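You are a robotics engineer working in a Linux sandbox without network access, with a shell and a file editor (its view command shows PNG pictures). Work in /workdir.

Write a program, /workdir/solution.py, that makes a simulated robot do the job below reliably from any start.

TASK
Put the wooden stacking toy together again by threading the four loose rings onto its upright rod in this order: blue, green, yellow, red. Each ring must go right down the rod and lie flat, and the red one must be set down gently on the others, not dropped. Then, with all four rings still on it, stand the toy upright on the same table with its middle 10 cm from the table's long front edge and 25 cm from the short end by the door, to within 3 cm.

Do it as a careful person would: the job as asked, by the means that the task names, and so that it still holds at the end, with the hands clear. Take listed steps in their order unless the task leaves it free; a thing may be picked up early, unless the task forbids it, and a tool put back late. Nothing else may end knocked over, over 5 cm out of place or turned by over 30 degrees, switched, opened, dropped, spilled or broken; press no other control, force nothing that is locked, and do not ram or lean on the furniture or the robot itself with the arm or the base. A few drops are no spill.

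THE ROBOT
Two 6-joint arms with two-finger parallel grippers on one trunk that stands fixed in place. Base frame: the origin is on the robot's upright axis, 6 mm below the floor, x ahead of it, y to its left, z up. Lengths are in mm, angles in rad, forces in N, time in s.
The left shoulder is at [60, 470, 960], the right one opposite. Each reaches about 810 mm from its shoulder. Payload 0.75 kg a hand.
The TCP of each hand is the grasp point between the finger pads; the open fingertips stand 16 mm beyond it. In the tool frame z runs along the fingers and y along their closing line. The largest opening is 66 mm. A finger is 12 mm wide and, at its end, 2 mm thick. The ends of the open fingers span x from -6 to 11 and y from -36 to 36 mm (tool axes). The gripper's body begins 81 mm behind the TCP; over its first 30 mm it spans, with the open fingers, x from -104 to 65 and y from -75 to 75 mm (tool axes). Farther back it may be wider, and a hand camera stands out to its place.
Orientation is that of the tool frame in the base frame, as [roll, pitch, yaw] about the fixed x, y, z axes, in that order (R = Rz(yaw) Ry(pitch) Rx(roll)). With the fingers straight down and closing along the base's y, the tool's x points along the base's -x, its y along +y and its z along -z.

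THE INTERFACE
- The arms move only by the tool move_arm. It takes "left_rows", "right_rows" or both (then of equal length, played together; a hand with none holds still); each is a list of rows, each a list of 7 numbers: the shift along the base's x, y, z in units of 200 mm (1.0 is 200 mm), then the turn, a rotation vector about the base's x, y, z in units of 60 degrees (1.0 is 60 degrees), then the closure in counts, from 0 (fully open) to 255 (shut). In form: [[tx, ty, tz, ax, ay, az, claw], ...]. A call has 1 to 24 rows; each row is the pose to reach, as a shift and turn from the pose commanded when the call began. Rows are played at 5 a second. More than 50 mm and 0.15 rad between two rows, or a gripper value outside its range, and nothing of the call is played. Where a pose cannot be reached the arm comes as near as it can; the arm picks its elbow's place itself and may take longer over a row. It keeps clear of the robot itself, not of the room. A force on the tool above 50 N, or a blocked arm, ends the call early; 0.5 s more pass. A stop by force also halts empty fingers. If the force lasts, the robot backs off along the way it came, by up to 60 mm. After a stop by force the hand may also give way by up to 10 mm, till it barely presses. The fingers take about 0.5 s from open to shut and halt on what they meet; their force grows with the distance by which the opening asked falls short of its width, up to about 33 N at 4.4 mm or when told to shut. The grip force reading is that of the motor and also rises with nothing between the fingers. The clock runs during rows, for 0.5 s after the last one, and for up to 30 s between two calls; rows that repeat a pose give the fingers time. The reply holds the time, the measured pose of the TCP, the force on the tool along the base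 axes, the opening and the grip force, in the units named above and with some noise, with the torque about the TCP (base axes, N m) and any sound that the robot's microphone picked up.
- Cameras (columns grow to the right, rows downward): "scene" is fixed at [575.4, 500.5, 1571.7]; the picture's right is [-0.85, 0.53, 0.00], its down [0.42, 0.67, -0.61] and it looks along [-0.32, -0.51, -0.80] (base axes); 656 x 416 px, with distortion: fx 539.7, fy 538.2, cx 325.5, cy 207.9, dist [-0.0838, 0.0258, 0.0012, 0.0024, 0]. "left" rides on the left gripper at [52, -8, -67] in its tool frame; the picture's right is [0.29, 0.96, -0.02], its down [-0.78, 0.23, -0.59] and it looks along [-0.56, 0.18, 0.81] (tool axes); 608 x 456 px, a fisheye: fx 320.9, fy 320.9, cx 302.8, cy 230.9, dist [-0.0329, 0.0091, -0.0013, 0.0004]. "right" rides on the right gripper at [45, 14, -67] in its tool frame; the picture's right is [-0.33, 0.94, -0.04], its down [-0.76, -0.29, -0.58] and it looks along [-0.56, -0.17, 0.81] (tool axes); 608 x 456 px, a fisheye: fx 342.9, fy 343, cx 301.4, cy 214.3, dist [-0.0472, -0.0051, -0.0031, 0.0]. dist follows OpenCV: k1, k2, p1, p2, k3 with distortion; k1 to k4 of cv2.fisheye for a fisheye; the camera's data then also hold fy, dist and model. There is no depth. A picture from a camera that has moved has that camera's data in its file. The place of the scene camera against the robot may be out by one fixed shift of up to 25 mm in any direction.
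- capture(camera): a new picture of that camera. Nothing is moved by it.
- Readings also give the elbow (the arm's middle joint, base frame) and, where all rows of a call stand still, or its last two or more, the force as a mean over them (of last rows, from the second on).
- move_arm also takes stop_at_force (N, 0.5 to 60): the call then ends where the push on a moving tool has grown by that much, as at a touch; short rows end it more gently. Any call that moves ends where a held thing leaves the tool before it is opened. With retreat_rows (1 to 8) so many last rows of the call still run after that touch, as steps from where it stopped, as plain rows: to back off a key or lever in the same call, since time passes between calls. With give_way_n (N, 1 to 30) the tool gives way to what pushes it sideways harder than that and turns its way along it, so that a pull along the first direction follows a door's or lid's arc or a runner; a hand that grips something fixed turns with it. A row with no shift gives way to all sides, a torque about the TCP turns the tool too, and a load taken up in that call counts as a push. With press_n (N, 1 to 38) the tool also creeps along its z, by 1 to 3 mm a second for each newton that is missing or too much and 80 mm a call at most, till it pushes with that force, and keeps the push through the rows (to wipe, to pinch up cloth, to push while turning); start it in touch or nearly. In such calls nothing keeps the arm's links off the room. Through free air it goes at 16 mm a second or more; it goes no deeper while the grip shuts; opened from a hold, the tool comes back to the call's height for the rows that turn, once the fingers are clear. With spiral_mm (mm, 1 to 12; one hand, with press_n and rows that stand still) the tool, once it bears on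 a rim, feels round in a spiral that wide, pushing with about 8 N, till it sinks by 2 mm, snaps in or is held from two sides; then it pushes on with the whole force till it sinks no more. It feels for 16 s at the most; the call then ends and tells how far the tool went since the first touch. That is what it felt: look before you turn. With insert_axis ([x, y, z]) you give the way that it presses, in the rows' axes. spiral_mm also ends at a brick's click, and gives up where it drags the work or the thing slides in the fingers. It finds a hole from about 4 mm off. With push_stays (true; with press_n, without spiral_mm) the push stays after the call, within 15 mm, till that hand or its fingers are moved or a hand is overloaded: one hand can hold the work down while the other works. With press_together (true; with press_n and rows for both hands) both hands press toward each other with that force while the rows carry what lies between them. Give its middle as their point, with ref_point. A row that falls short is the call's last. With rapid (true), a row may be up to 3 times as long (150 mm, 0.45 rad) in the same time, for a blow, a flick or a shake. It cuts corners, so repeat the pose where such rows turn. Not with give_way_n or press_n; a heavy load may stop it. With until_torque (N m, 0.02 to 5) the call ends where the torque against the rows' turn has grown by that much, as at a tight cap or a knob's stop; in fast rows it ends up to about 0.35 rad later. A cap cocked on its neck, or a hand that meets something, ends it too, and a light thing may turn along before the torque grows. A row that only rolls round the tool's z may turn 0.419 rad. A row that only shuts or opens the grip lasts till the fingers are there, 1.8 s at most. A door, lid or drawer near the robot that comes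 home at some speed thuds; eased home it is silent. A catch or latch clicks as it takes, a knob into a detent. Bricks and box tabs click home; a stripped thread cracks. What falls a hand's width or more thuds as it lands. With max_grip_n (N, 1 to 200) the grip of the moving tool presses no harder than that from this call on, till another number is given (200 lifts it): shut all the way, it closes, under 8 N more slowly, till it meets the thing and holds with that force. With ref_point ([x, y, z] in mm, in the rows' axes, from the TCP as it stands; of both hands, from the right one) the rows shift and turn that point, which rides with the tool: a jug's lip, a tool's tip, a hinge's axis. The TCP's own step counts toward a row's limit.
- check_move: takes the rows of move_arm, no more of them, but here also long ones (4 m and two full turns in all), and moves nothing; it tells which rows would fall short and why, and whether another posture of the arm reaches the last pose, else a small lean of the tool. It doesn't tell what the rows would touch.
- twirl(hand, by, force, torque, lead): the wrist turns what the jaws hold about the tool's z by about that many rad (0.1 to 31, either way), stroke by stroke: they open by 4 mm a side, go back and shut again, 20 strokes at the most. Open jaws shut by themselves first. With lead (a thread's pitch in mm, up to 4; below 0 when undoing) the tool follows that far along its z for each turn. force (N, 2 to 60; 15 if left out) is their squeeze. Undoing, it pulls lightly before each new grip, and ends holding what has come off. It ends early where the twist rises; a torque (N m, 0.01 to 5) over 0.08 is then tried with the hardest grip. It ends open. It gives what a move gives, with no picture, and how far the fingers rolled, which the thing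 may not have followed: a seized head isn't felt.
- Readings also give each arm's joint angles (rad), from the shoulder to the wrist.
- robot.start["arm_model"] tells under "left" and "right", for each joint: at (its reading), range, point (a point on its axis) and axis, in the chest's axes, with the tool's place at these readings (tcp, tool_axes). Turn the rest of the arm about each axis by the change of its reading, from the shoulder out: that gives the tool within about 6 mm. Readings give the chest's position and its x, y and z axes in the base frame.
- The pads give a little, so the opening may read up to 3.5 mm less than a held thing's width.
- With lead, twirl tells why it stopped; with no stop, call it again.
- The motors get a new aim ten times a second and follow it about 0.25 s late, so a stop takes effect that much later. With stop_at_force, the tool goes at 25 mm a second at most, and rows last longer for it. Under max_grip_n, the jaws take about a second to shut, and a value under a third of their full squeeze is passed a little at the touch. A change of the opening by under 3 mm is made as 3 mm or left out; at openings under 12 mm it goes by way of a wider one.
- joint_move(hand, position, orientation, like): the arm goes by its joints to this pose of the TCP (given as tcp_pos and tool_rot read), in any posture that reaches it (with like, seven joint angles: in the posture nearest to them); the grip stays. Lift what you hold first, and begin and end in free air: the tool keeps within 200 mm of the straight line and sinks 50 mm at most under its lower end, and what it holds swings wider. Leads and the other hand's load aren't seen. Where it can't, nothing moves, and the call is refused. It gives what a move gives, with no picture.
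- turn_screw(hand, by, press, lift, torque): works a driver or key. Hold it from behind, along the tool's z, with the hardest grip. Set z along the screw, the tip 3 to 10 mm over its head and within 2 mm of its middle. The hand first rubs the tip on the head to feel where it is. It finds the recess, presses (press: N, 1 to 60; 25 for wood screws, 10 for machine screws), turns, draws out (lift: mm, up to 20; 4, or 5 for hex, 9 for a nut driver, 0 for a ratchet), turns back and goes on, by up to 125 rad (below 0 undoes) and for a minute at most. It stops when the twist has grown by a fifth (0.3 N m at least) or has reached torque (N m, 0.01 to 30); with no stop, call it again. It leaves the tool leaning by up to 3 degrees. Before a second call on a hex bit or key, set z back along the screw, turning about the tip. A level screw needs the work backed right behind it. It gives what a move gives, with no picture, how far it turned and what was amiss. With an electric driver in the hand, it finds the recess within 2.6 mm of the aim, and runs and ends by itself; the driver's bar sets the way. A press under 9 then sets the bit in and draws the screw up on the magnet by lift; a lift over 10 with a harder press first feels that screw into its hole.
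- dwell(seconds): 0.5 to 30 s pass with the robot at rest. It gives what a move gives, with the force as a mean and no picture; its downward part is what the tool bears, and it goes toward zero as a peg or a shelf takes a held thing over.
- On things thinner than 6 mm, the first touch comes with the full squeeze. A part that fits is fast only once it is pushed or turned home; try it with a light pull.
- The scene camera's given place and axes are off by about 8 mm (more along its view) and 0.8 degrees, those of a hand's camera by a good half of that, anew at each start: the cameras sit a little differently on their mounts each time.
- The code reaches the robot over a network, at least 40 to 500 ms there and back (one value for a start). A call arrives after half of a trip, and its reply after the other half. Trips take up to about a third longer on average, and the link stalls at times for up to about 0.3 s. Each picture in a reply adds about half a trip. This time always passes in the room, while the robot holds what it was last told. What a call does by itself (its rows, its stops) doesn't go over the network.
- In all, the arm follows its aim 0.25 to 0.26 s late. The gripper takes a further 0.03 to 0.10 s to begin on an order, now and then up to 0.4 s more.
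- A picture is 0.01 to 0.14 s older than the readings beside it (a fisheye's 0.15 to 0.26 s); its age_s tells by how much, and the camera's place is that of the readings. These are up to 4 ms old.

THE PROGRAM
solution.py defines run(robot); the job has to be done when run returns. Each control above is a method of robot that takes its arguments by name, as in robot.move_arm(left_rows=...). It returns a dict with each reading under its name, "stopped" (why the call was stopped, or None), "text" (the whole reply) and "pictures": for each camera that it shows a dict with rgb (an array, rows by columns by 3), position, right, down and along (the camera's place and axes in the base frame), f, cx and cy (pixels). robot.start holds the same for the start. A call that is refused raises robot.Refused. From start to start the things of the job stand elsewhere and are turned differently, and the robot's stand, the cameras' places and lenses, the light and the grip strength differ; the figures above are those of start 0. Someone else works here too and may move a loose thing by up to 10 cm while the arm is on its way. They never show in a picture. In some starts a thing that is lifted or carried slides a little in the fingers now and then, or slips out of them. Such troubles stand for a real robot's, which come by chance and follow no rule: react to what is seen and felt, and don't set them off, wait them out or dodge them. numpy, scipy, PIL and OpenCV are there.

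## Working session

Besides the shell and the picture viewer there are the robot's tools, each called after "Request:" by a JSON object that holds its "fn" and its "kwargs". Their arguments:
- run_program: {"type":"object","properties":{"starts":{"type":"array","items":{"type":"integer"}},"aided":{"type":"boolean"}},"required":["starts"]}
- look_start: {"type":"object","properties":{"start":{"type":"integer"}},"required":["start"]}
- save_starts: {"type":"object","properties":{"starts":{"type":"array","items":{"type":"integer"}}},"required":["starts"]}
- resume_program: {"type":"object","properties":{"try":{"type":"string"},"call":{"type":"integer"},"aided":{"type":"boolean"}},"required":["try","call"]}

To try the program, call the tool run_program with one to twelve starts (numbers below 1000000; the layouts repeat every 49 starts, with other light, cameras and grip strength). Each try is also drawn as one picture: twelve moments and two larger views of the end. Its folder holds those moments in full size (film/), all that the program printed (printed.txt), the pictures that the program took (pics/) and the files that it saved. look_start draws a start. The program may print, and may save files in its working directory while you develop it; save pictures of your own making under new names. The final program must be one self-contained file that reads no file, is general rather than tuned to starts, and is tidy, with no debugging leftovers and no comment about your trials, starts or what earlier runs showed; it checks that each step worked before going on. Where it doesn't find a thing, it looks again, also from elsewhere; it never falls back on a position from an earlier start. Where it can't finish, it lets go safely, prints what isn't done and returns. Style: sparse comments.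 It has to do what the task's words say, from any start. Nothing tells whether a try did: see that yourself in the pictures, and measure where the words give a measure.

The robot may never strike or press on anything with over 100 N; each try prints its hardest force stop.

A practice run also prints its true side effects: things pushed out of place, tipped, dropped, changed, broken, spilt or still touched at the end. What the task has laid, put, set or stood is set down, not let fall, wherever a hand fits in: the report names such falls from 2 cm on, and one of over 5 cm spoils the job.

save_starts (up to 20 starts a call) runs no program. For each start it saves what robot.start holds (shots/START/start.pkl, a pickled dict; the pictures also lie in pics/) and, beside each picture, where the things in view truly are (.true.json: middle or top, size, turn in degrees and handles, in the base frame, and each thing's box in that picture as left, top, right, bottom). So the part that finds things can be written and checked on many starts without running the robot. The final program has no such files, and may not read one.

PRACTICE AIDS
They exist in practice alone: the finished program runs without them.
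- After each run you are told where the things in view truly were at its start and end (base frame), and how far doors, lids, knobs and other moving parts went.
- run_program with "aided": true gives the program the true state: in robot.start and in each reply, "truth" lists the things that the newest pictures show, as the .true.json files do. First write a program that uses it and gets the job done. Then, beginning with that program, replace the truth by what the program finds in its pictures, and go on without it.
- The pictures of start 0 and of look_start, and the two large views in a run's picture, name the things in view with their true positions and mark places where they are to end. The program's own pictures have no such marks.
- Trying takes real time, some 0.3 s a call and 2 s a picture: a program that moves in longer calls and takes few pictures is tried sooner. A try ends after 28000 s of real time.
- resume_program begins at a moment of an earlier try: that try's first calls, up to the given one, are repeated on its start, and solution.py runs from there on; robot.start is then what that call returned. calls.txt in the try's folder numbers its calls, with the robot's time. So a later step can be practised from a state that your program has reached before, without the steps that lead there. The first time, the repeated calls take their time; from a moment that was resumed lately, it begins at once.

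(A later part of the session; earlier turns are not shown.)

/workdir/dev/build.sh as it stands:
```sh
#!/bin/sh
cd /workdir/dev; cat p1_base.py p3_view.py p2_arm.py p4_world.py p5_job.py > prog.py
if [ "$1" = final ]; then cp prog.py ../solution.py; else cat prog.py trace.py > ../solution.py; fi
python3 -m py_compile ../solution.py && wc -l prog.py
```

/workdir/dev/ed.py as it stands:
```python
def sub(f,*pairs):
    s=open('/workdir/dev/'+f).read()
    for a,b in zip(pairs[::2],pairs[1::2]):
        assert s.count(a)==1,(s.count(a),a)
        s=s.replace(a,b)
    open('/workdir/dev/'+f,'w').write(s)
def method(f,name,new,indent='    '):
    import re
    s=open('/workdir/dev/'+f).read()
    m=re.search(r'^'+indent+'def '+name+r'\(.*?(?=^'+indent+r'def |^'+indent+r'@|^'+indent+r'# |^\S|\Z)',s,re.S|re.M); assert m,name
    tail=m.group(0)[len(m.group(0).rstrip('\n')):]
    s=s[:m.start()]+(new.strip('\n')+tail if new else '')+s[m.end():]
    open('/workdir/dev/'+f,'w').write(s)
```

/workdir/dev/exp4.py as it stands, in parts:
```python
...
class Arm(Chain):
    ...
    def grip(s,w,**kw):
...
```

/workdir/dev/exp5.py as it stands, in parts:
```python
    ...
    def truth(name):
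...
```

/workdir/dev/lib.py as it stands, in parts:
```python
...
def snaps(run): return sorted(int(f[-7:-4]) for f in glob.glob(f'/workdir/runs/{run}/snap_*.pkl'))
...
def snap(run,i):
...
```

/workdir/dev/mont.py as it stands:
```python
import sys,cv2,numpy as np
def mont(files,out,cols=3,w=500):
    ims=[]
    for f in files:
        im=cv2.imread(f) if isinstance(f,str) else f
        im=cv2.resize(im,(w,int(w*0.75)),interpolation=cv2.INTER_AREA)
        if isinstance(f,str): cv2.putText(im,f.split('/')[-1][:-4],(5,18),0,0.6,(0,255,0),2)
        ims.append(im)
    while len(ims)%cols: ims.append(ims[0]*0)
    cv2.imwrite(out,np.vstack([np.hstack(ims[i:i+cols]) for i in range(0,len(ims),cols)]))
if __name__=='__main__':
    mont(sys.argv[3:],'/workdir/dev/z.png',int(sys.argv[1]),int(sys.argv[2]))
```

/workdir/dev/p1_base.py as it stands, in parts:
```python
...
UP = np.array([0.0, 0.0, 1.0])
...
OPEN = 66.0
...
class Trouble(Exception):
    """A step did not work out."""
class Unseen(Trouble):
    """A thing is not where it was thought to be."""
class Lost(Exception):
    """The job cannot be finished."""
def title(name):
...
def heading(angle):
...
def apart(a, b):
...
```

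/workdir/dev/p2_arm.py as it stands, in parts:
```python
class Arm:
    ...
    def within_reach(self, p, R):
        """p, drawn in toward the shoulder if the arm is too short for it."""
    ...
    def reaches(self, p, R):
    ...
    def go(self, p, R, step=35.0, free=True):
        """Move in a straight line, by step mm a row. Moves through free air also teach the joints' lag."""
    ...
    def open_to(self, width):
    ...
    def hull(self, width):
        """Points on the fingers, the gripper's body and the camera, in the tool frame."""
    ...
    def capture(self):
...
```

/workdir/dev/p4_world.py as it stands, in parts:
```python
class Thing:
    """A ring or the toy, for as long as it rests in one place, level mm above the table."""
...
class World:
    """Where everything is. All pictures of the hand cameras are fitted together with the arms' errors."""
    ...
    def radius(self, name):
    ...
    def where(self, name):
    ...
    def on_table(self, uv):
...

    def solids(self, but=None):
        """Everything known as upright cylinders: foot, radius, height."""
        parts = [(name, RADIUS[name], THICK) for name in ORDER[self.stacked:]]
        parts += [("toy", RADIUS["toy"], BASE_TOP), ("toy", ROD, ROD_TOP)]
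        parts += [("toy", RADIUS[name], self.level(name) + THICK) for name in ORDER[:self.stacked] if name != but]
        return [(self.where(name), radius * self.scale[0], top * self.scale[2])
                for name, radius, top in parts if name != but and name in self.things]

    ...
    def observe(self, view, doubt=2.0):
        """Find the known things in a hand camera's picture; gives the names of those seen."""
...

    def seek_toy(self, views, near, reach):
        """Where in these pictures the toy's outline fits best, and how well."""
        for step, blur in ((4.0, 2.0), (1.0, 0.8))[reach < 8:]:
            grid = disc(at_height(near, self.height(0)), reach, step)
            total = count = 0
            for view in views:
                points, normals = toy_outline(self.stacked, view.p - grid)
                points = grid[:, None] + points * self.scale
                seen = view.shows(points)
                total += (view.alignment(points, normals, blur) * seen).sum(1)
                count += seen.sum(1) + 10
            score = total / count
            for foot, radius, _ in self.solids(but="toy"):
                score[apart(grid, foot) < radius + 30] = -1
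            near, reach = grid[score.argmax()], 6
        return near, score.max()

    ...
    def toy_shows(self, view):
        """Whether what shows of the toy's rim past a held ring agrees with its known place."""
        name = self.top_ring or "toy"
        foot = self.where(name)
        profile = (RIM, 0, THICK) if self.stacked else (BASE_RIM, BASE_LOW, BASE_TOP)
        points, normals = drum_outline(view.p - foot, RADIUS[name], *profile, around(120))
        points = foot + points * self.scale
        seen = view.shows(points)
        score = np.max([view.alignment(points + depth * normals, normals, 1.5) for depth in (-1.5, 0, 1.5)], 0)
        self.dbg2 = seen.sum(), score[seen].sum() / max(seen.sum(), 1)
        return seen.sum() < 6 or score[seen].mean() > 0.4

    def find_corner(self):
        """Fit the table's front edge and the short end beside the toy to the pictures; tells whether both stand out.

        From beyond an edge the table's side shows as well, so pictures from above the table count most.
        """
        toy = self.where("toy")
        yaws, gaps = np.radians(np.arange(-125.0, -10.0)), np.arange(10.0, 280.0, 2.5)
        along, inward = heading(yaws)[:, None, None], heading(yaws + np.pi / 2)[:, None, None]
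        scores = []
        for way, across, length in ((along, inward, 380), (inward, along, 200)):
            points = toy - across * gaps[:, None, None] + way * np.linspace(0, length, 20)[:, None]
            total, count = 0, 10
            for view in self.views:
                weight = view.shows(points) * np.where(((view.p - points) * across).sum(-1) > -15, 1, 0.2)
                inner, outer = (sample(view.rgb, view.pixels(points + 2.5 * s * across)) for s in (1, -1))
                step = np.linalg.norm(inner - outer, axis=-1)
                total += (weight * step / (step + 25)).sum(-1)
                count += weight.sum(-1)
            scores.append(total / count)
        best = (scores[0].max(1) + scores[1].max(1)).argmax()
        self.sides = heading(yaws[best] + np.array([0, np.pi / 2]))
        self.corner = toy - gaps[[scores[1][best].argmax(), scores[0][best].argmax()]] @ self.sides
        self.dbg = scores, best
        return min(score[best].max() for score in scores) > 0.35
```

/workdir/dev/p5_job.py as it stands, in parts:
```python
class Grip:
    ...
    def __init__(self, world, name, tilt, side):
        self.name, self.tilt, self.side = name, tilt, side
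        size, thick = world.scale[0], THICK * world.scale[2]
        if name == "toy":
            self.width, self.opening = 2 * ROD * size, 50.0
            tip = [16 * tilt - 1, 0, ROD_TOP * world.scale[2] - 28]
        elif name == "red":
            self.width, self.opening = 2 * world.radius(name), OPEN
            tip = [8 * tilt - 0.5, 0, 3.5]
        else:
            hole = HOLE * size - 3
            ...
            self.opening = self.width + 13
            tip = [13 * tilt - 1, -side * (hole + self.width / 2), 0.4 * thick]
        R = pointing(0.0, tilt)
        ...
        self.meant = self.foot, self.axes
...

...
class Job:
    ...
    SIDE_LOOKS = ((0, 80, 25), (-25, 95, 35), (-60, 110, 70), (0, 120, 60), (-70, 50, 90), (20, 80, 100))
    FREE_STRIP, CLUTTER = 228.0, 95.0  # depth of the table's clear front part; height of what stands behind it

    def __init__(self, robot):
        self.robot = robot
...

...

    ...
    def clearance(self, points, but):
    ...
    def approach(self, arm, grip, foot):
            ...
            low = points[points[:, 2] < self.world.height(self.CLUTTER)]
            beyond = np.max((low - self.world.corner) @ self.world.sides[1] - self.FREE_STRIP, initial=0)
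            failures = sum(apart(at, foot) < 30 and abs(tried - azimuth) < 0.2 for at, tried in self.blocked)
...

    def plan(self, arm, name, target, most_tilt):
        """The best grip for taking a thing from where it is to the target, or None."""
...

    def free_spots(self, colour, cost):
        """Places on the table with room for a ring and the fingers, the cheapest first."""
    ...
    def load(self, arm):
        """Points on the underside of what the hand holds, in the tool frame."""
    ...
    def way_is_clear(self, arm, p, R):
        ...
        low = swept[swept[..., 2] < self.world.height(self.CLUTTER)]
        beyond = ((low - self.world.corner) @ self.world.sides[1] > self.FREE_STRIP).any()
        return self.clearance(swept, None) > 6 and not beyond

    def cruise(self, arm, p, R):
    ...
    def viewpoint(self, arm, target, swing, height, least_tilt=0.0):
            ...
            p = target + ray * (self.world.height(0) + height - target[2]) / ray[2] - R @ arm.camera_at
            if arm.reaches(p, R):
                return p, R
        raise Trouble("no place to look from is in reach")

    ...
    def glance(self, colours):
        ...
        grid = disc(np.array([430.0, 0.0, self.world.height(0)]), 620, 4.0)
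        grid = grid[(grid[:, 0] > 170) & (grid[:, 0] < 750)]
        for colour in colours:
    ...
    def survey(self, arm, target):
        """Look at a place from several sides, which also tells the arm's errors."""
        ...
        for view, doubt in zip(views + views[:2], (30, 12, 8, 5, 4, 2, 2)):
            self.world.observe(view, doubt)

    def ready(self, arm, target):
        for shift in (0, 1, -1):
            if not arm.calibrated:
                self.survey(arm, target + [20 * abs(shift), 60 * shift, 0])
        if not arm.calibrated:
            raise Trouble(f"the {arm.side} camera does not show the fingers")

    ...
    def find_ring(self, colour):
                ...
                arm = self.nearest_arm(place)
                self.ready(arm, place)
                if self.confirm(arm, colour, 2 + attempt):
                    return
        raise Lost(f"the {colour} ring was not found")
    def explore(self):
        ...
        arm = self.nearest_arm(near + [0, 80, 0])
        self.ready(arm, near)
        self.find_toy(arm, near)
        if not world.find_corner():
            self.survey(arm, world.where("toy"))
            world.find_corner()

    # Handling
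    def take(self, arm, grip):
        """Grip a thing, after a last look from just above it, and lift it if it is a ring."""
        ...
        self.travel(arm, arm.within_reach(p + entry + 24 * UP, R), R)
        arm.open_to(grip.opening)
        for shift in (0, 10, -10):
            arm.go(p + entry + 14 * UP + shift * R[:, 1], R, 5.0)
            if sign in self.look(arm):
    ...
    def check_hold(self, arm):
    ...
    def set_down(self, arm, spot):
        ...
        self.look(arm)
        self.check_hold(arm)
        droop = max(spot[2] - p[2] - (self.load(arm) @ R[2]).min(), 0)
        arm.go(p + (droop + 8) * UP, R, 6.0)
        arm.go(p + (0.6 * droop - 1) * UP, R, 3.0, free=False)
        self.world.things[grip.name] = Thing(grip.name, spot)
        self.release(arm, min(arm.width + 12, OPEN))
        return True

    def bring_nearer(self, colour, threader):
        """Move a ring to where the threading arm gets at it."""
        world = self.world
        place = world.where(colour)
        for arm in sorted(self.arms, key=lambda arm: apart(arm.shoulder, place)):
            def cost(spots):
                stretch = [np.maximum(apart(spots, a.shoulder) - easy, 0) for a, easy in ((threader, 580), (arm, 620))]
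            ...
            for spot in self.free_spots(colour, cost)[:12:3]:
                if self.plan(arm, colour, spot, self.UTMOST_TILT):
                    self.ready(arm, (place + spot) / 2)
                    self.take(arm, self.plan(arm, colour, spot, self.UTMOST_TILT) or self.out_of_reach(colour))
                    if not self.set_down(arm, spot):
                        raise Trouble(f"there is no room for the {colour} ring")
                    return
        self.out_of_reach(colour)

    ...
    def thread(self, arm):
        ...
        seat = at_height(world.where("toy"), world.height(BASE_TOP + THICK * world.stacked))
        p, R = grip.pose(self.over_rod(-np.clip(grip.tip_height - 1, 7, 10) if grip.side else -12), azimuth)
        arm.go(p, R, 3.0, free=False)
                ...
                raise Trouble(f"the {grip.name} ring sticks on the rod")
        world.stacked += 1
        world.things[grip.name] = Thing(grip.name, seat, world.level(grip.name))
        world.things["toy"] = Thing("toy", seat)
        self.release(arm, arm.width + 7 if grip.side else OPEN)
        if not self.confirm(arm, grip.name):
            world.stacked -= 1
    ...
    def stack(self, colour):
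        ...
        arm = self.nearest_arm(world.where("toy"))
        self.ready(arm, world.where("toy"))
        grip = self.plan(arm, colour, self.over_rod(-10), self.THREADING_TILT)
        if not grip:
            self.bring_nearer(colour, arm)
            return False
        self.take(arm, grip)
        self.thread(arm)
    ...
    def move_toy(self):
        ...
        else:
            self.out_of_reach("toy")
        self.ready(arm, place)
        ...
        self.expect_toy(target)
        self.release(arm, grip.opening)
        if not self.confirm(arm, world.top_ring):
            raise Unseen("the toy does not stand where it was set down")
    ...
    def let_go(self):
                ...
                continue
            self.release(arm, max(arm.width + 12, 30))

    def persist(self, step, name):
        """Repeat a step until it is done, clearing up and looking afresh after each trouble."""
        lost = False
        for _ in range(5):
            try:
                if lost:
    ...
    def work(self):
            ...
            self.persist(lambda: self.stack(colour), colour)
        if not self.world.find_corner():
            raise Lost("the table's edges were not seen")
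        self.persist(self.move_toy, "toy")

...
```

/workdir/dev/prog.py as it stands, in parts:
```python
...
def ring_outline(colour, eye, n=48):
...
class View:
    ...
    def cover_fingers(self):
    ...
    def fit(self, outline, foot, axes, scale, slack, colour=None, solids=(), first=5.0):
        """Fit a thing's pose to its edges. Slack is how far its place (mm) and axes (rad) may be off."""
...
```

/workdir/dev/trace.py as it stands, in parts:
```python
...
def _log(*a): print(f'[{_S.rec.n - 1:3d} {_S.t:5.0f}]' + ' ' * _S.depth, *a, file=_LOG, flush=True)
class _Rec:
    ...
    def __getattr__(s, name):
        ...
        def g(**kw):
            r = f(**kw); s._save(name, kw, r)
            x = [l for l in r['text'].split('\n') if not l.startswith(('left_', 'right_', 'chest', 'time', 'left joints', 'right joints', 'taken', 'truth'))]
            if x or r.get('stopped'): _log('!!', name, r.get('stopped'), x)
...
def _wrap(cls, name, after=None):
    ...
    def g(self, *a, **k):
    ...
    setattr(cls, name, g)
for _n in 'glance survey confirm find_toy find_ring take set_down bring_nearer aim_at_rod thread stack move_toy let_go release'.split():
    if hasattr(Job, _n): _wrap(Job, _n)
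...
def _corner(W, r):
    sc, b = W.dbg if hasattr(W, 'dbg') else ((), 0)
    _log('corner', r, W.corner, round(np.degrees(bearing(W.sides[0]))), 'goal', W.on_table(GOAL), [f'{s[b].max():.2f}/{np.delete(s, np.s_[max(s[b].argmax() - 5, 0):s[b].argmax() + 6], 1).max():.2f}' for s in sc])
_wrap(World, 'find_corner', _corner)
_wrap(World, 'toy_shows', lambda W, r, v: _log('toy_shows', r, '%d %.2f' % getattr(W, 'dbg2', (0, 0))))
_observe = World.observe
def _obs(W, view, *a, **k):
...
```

```bash
cd /workdir/dev && cat > env.py <<'E'
from lib import *
import re
def frame(run):
    l=[x for x in open(f'/workdir/runs/{run}/log.txt') if 'corner' in x][-1]
    m=re.search(r'(True|False) \[(.*?)\] (-?\d+)',l); return np.array(m[2].split(),float), heading(np.radians(int(m[3]))+np.array([0,np.pi/2]))
if __name__=='__main__':
  for pre in sys.argv[1:]:
    for f in sorted(glob.glob(f'/workdir/runs/{pre}*/log.txt')):
        run=f.split('/')[-2]; c,S=frame(run); best=[]; ul=[]
        for i in snaps(run):
            W,v=snap(run,i); p,R=v.tool; P=p+v.arm.hull(66)@R.T; uv=(P-c)@S.T; k=uv[:,1].argmax(); best.append((uv[k,1].round(),uv[k,0].round(),(P[k,2]-c[2]).round(),i)); ul.append(uv[:,0].min().round())
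        T={}
        for i in snaps(run)[:8]: T.update(snap(run,i)[1].truth)
        print(run,[tuple(map(int,b)) for b in sorted(best)[::-1][:3]],min(ul), {n[-6:]:(((np.array(t['centre'])-c)@S.T).round().tolist(),t['centre'][2]-c[2].round(),t.get('size')) for n,t in T.items() if n in('heat press platen','heat press')})
E
python3 env.py 015 014_start1 | cut -c1-330; python3 - <<'E'
from lib import *
for i in snaps('015_start31'):
    T=snap('015_start31',i)[1].truth
    if 'heat press platen' in T: print(T['heat press platen']); print(T.get('heat press')); break
E
```

```text
015_start18 [(318, 142, 277, 145), (302, 137, 287, 63), (285, 151, 285, 121)] -111.0 {'platen': ([245.0, 445.0], np.float64(265.0), None), ' press': ([269.0, 424.0], np.float64(76.0), [343.0, 382.0, 157.0])}
015_start25 [(284, 314, 161, 135), (275, 317, 161, 133), (264, 320, 168, 137)] -146.0 {'platen': ([245.0, 437.0], np.float64(265.0), None), ' press': ([268.0, 415.0], np.float64(77.0), [340.0, 379.0, 156.0])}
015_start26 [(257, 324, 158, 134), (249, -6, 274, 142), (226, -6, 281, 117)] -96.0 {'platen': ([253.0, 438.0], np.float64(264.0), None), ' press': ([278.0, 415.0], np.float64(75.0), [342.0, 381.0, 156.0])}
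015_start27 [(247, 317, 155, 132), (232, 71, 244, 139), (209, 72, 248, 115)] -133.0 {'platen': ([252.0, 436.0], np.float64(264.0), None), ' press': ([276.0, 415.0], np.float64(77.0), [340.0, 379.0, 155.0])}
015_start28 [(294, 176, 159, 127), (248, 83, 252, 134), (229, 150, 394, 15)] -122.0 {'platen': ([252.0, 461.0], np.float64(277.0), None), ' press': ([278.0, 439.0], np.float64(80.0), [356.0, 397.0, 163.0])}
015_start29 [(253, 348, 154, 131), (242, 38, 240, 138), (220, 30, 242, 57)] -117.0 {'platen': ([260.0, 465.0], np.float64(279.0), None), ' press': ([287.0, 443.0], np.float64(80.0), [361.0, 402.0, 165.0])}
015_start30 [(257, 343, 160, 124), (240, -9, 281, 133), (217, 17, 365, 13)] -114.0 {'platen': ([269.0, 446.0], np.float64(277.0), None), ' press': ([295.0, 423.0], np.float64(79.0), [358.0, 399.0, 164.0])}
015_start31 [(377, 203, 320, 138), (376, 203, 320, 123), (375, 206, 318, 109)] -92.0 {'platen': ([238.0, 458.0], np.float64(265.0), None), ' press': ([263.0, 438.0], np.float64(78.0), [339.0, 378.0, 155.0])}
015_start32 [(265, 323, 160, 105), (236, -10, 279, 113), (210, -13, 281, 88)] -93.0 {'platen': ([255.0, 458.0], np.float64(273.0), None), ' press': ([280.0, 436.0], np.float64(80.0), [350.0, 390.0, 160.0])}
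015_start33 [(256, 313, 159, 139), (251, 39, 236, 146), (246, 29, 358, 13)] -104.0 {'platen': ([258.0, 458.0], np.float64(272.0), None), ' press': ([283.0, 436.0], np.float64(79.0), [350.0, 390.0, 160.0])}
015_start34 [(244, 154, 352, 115), (244, 154, 352, 107), (212, 138, 284, 55)] -114.0 {'platen': ([267.0, 428.0], np.float64(271.0), None), ' press': ([291.0, 404.0], np.float64(78.0), [350.0, 390.0, 160.0])}
015_start35 [(298, 159, 161, 100), (269, 217, 174, 108), (240, 87, 241, 115)] -122.0 {'platen': ([245.0, 445.0], np.float64(273.0), None), ' press': ([270.0, 423.0], np.float64(80.0), [350.0, 390.0, 160.0])}
014_start14 [(286, 217, 158, 97), (251, 44, 237, 104), (225, 31, 235, 80)] -96.0 {'platen': ([259.0, 449.0], np.float64(276.0), None), ' press': ([284.0, 427.0], np.float64(80.0), [356.0, 397.0, 163.0])}
014_start15 [(261, 263, 126, 128), (229, 18, 280, 135), (228, 37, 358, 13)] -98.0 {'platen': ([244.0, 462.0], np.float64(271.0), None), ' press': ([269.0, 440.0], np.float64(78.0), [350.0, 390.0, 160.0])}
014_start16 [(251, 136, 276, 135), (245, 294, 160, 128), (221, 73, 247, 111)] -75.0 {'platen': ([252.0, 449.0], np.float64(268.0), None), ' press': ([276.0, 428.0], np.float64(79.0), [342.0, 381.0, 156.0])}
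014_start17 [(255, 299, 160, 139), (248, 46, 235, 146), (226, 41, 236, 55)] -116.0 {'platen': ([245.0, 442.0], np.float64(268.0), None), ' press': ([270.0, 420.0], np.float64(78.0), [345.0, 384.0, 158.0])}
014_start18 [(218, 136, 287, 60), (214, 141, 281, 34), (183, 149, 396, 16)] -125.0 {'platen': ([261.0, 424.0], np.float64(264.0), None), ' press': ([284.0, 402.0], np.float64(75.0), [343.0, 382.0, 157.0])}
014_start19 [(283, 206, 159, 130), (246, -3, 279, 137), (220, -5, 285, 113)] -92.0 {'platen': ([264.0, 456.0], np.float64(277.0), None), ' press': ([289.0, 433.0], np.float64(80.0), [356.0, 397.0, 163.0])}
{'name': 'heat press platen', 'centre': [654.0, 470.0, 987.0], 'handles': [[621.0, 428.0, 1167.0]], 'moves': 'turns', 'axis': [-0.78, 0.62, 0.0], 'pivot': [738.0, 574.0, 863.0], 'now': 49.9, 'shut_open': [0.0, 50.0]}
None
```

```bash
cd /workdir/dev && python3 show.py 015_start31:93,109,111,140 015_start34:97,99
```

```text
31:93 {'red', 'toy'} ['y1.00/0.24', 'r1.00/0.95', 'r1.00/0.95', 't1.00/0.83']
31:109 {'red'} ['r1.00/0.91', 'r1.00/0.91']
31:111 set() ['r0.23/1.00', 'r0.23/1.00']
31:140 set() ['r0.23/1.00', 'r0.23/1.00']
34:97 {'red'} ['y0.84/0.52', 'y0.84/0.50', 'r0.91/0.74', 'r0.91/0.74']
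34:99 {'red', 'toy', 'green'} ['g0.86/0.80', 'g0.86/0.80', 'y0.84/0.61', 'y0.84/0.61', 'r0.83/0.74', 'r0.83/0.72', 't1.00/1.00']
```

View /workdir/dev/z.png

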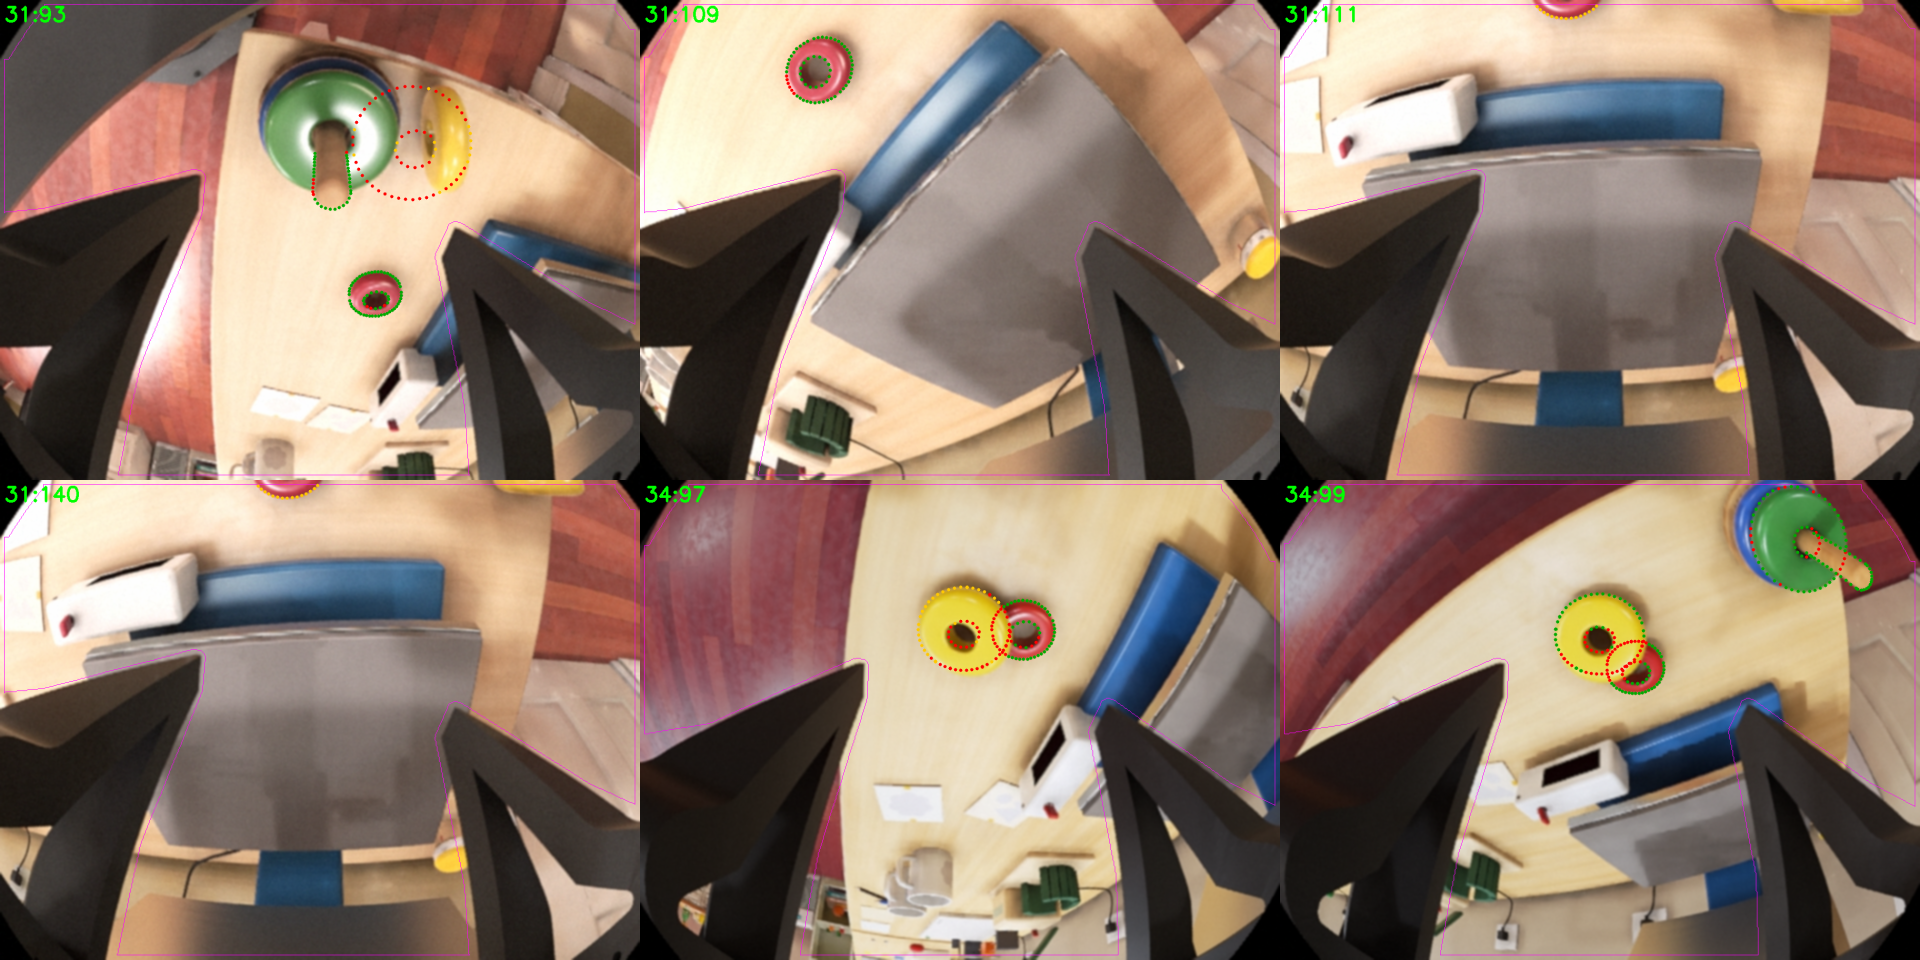

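```bash
cd /workdir/dev && cat > e6.py <<'E'
from ed import *
sub('p5_job.py',
'0.4 * thick]','0.46 * thick]',
'np.clip(grip.tip_height - 1, 7, 10)','np.clip(grip.tip_height - 1, 7, 11)',
'''    FREE_STRIP, CLUTTER = 228.0, 95.0  # depth of the table's clear front part; height of what stands behind it
''','''    FREE_STRIP, CLUTTER = 228.0, 95.0  # depth of the table's clear front part; height of what stands behind it
    FREE_AIR = 300.0  # depth of the clear space above that
''')
method('p5_job.py','free_spots','''
    def room(self, colour, spots):
        """The gap that would be left around a ring at these places."""
        world = self.world
        gaps = [apart(spots, foot) - radius for foot, radius, _ in world.solids(but=colour)]
        return np.min(gaps + [self.FREE_STRIP + 10 - world.depth(spots)], 0) - world.radius(colour)

    def free_spots(self, colour, cost):
        """Places on the table with room for a ring and the fingers, the cheapest first."""
        spots = self.world.on_table(list(itertools.product(range(70, 421, 15), range(70, 191, 15))))
        gap = self.room(colour, spots)
        costs = cost(spots) + 2 * np.maximum(45 - gap, 0)
        return [spots[i] for i in costs.argsort() if gap[i] > 12]
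''')
sub('p5_job.py',
'np.max((low - self.world.corner) @ self.world.sides[1] - self.FREE_STRIP, initial=0)','np.max(self.world.depth(low) - self.FREE_STRIP, initial=0)',
'''        beyond = ((low - self.world.corner) @ self.world.sides[1] > self.FREE_STRIP).any()
        return self.clearance(swept, None) > 6 and not beyond
''','''        return self.clearance(swept, None) > 6 and (self.world.depth(low) < self.FREE_STRIP).all()
''',
'''            if arm.reaches(p, R):
                return p, R
''','''            if self.world.depth(p + arm.hull(OPEN) @ R.T).max() < self.FREE_AIR and arm.reaches(p, R):
                return p, R
''',
'''(grid[:, 0] < 750)]''','''(grid[:, 0] < 750) & (self.world.depth(grid) < self.FREE_STRIP + 20)]''')
method('p5_job.py','ready','''
    def calibrate(self, arm, target):
        for shift in (0, 1, -1):
            self.survey(arm, target + [-20 * abs(shift), 60 * shift, 0])
            if arm.calibrated:
                return
        raise Trouble(f"the {arm.side} camera does not show the fingers")
''')
sub('p5_job.py',
'''            self.world.observe(view, doubt)
''','''            self.world.observe(view, doubt)
        if self.world.corner is not None:
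            self.world.find_corner()
''',
'''                self.ready(arm, place)
                if self.confirm''','''                if not arm.calibrated:
                    self.calibrate(arm, place)
                if self.confirm''',
'self.ready(arm, near)','self.calibrate(arm, near)',
'''        if not world.find_corner():
            self.survey(arm, world.where("toy"))
            world.find_corner()
''','''        for shift in (0, 100, -60):
            if world.find_corner():
                return
            self.survey(arm, world.where("toy") - [0, shift, 0])
        raise Lost("the table's edges were not seen")
''',
'''        self.ready(arm, world.where("toy"))
''','''        if not arm.calibrated:
            return self.calibrate(arm, world.where("toy"))
''',
'''            self.bring_nearer(colour, arm)
            return False
''','''            return self.bring_nearer(colour, arm)
''',
'''        self.ready(arm, place)
        self.take(arm, grip)
''','''        if not arm.calibrated:
            return self.calibrate(arm, place)
        self.take(arm, grip)
''',
'''                if self.plan(arm, colour, spot, self.UTMOST_TILT):
                    self.ready(arm, (place + spot) / 2)
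                    self.take(arm, self.plan(arm, colour, spot, self.UTMOST_TILT) or self.out_of_reach(colour))
''','''                grip = self.plan(arm, colour, spot, self.UTMOST_TILT)
                if grip and not arm.calibrated:
                    return self.calibrate(arm, (place + spot) / 2)
                if grip:
                    self.take(arm, grip)
''',
'''        self.out_of_reach(colour)

    def out_of_reach(self, name):
        raise Unseen(f"no hand gets at the {title(name)}")
''','''        raise Unseen(f"no hand gets at the {colour} ring")
''',
'''self.out_of_reach("toy")''','''raise Unseen("no hand gets at the toy")''',
'''        if not self.world.find_corner():
            raise Lost("the table's edges were not seen")
        self.persist(self.move_toy''','''        self.world.find_corner()
        self.persist(self.move_toy''',
'for _ in range(5):\n            try','for _ in range(10):\n            try')
method('p5_job.py','release','''
    def comes_off(self, arm, gap):
        """Open the fingers and look whether the ring has left them, since it can wedge on the one in its hole."""
        arm.open_to(arm.grip.width + gap)
        return not self.world.hangs(arm.capture(), arm.grip)

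    def release(self, arm, opening):
        arm.grip = None
        arm.open_to(opening)
        p, R = arm.pose
        arm.go(arm.within_reach(p + 45 * UP, R), R, 8.0, free=False)
        arm.claw = 0.0
''')
sub('p5_job.py',
'''        self.check_hold(arm)
        droop = max(spot[2] - p[2] - (self.load(arm) @ R[2]).min(), 0)
        arm.go(p + (droop + 8) * UP, R, 6.0)
        arm.go(p + (0.6 * droop - 1) * UP, R, 3.0, free=False)
        self.world.things[grip.name] = Thing(grip.name, spot)
        self.release(arm, min(arm.width + 12, OPEN))
''','''        self.check_hold(arm)
        if self.room(grip.name, spot) < 3 and apart(spot, grip.taken_from) > 1:
            return False
        droop = max(spot[2] - p[2] - (self.load(arm) @ R[2]).min(), 0)
        arm.go(p + (droop + 8) * UP, R, 6.0)
        for press in (1, 3, 5):
            arm.go(p + (0.6 * droop - press) * UP, R, 3.0, free=False)
            arm.open_to(grip.width + 12)
            arm.go(p + 17 * UP, R, 6.0, free=False)
            if not self.world.hangs(arm.capture(), grip):
                break
        self.world.things[grip.name] = Thing(grip.name, spot)
        self.withdraw(arm)
''',
'''        world.stacked += 1
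''','''        arm.open_to(grip.width + 7 if grip.side else OPEN)
        if grip.side and world.hangs(arm.capture(), grip):
            arm.open_to(0)
            if arm.width > grip.width / 2:
                raise Trouble(f"the {grip.name} ring stuck to the finger")
        world.stacked += 1
''',
'''        self.release(arm, arm.width + 7 if grip.side else OPEN)
''','''        self.withdraw(arm)
''',
'''        self.release(arm, grip.opening)
''','''        arm.open_to(grip.opening)
        self.withdraw(arm)
''',
'''            self.release(arm, max(arm.width + 12, 30))
''','''            arm.open_to(max(arm.width + 12, 30))
            self.withdraw(arm)
''')
method('p5_job.py','comes_off','')
method('p5_job.py','release','''
    def withdraw(self, arm):
        arm.grip = None
        p, R = arm.pose
        arm.go(arm.within_reach(p + 45 * UP, R), R, 8.0, free=False)
        arm.claw = 0.0
''')
sub('p4_world.py',
'''    def solids(self''','''    def depth(self, points):
        """How far points lie behind the table's front edge; zero until that is known."""
        return 0 * points[..., 0] if self.corner is None else (points - self.corner) @ self.sides[1]

    def solids(self''',
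'''    def seek_toy(self''','''    def hangs(self, view, grip):
        """Whether a ring is still at the opened fingers, wedged on the one in its hole."""
        view.cover_fingers()
        p, R = view.tool
        foot = p + R @ (grip.foot + [0, grip.side * (view.width - grip.width) / 2, 0])
        mark = view.fit(lambda eye: ring_outline(grip.name, eye), foot, R @ grip.axes, self.scale,
                        [4, 4, 4, 0.1, 0.1, 0.001], grip.name, first=4.0)
        return mark.usable and np.linalg.norm(mark.foot - foot) < 8

    def seek_toy(self''',
'''        self.sides = heading(yaws[best] + np.array([0, np.pi / 2]))
        self.corner = toy - gaps[[scores[1][best].argmax(), scores[0][best].argmax()]] @ self.sides
        self.dbg = scores, best
        return min(score[best].max() for score in scores) > 0.35
''','''        if min(score[best].max() for score in scores) < 0.3:
            return False
        self.sides = heading(yaws[best] + np.array([0, np.pi / 2]))
        self.corner = toy - gaps[[scores[1][best].argmax(), scores[0][best].argmax()]] @ self.sides
        return True
''',
'''        self.dbg2 = seen.sum(), score[seen].sum() / max(seen.sum(), 1)
''','')
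sub('trace.py',"let_go release'","let_go withdraw right_ring'",
"_observe = World.observe","_wrap(World, 'hangs', lambda W, r, v, g: _log('hangs', r, v.truth.get(g.name, {}).get('centre')))\n_observe = World.observe",
"'taken', 'truth'))]","'taken', 'truth', 'stops so far'))]",
"    _log('corner', r,","    if W.corner is None: return _log('corner none')\n    _log('corner', r,")
E
python3 e6.py && ./build.sh && grep -n "ready\|release" p5_job.py
```

```text
1295 prog.py
```

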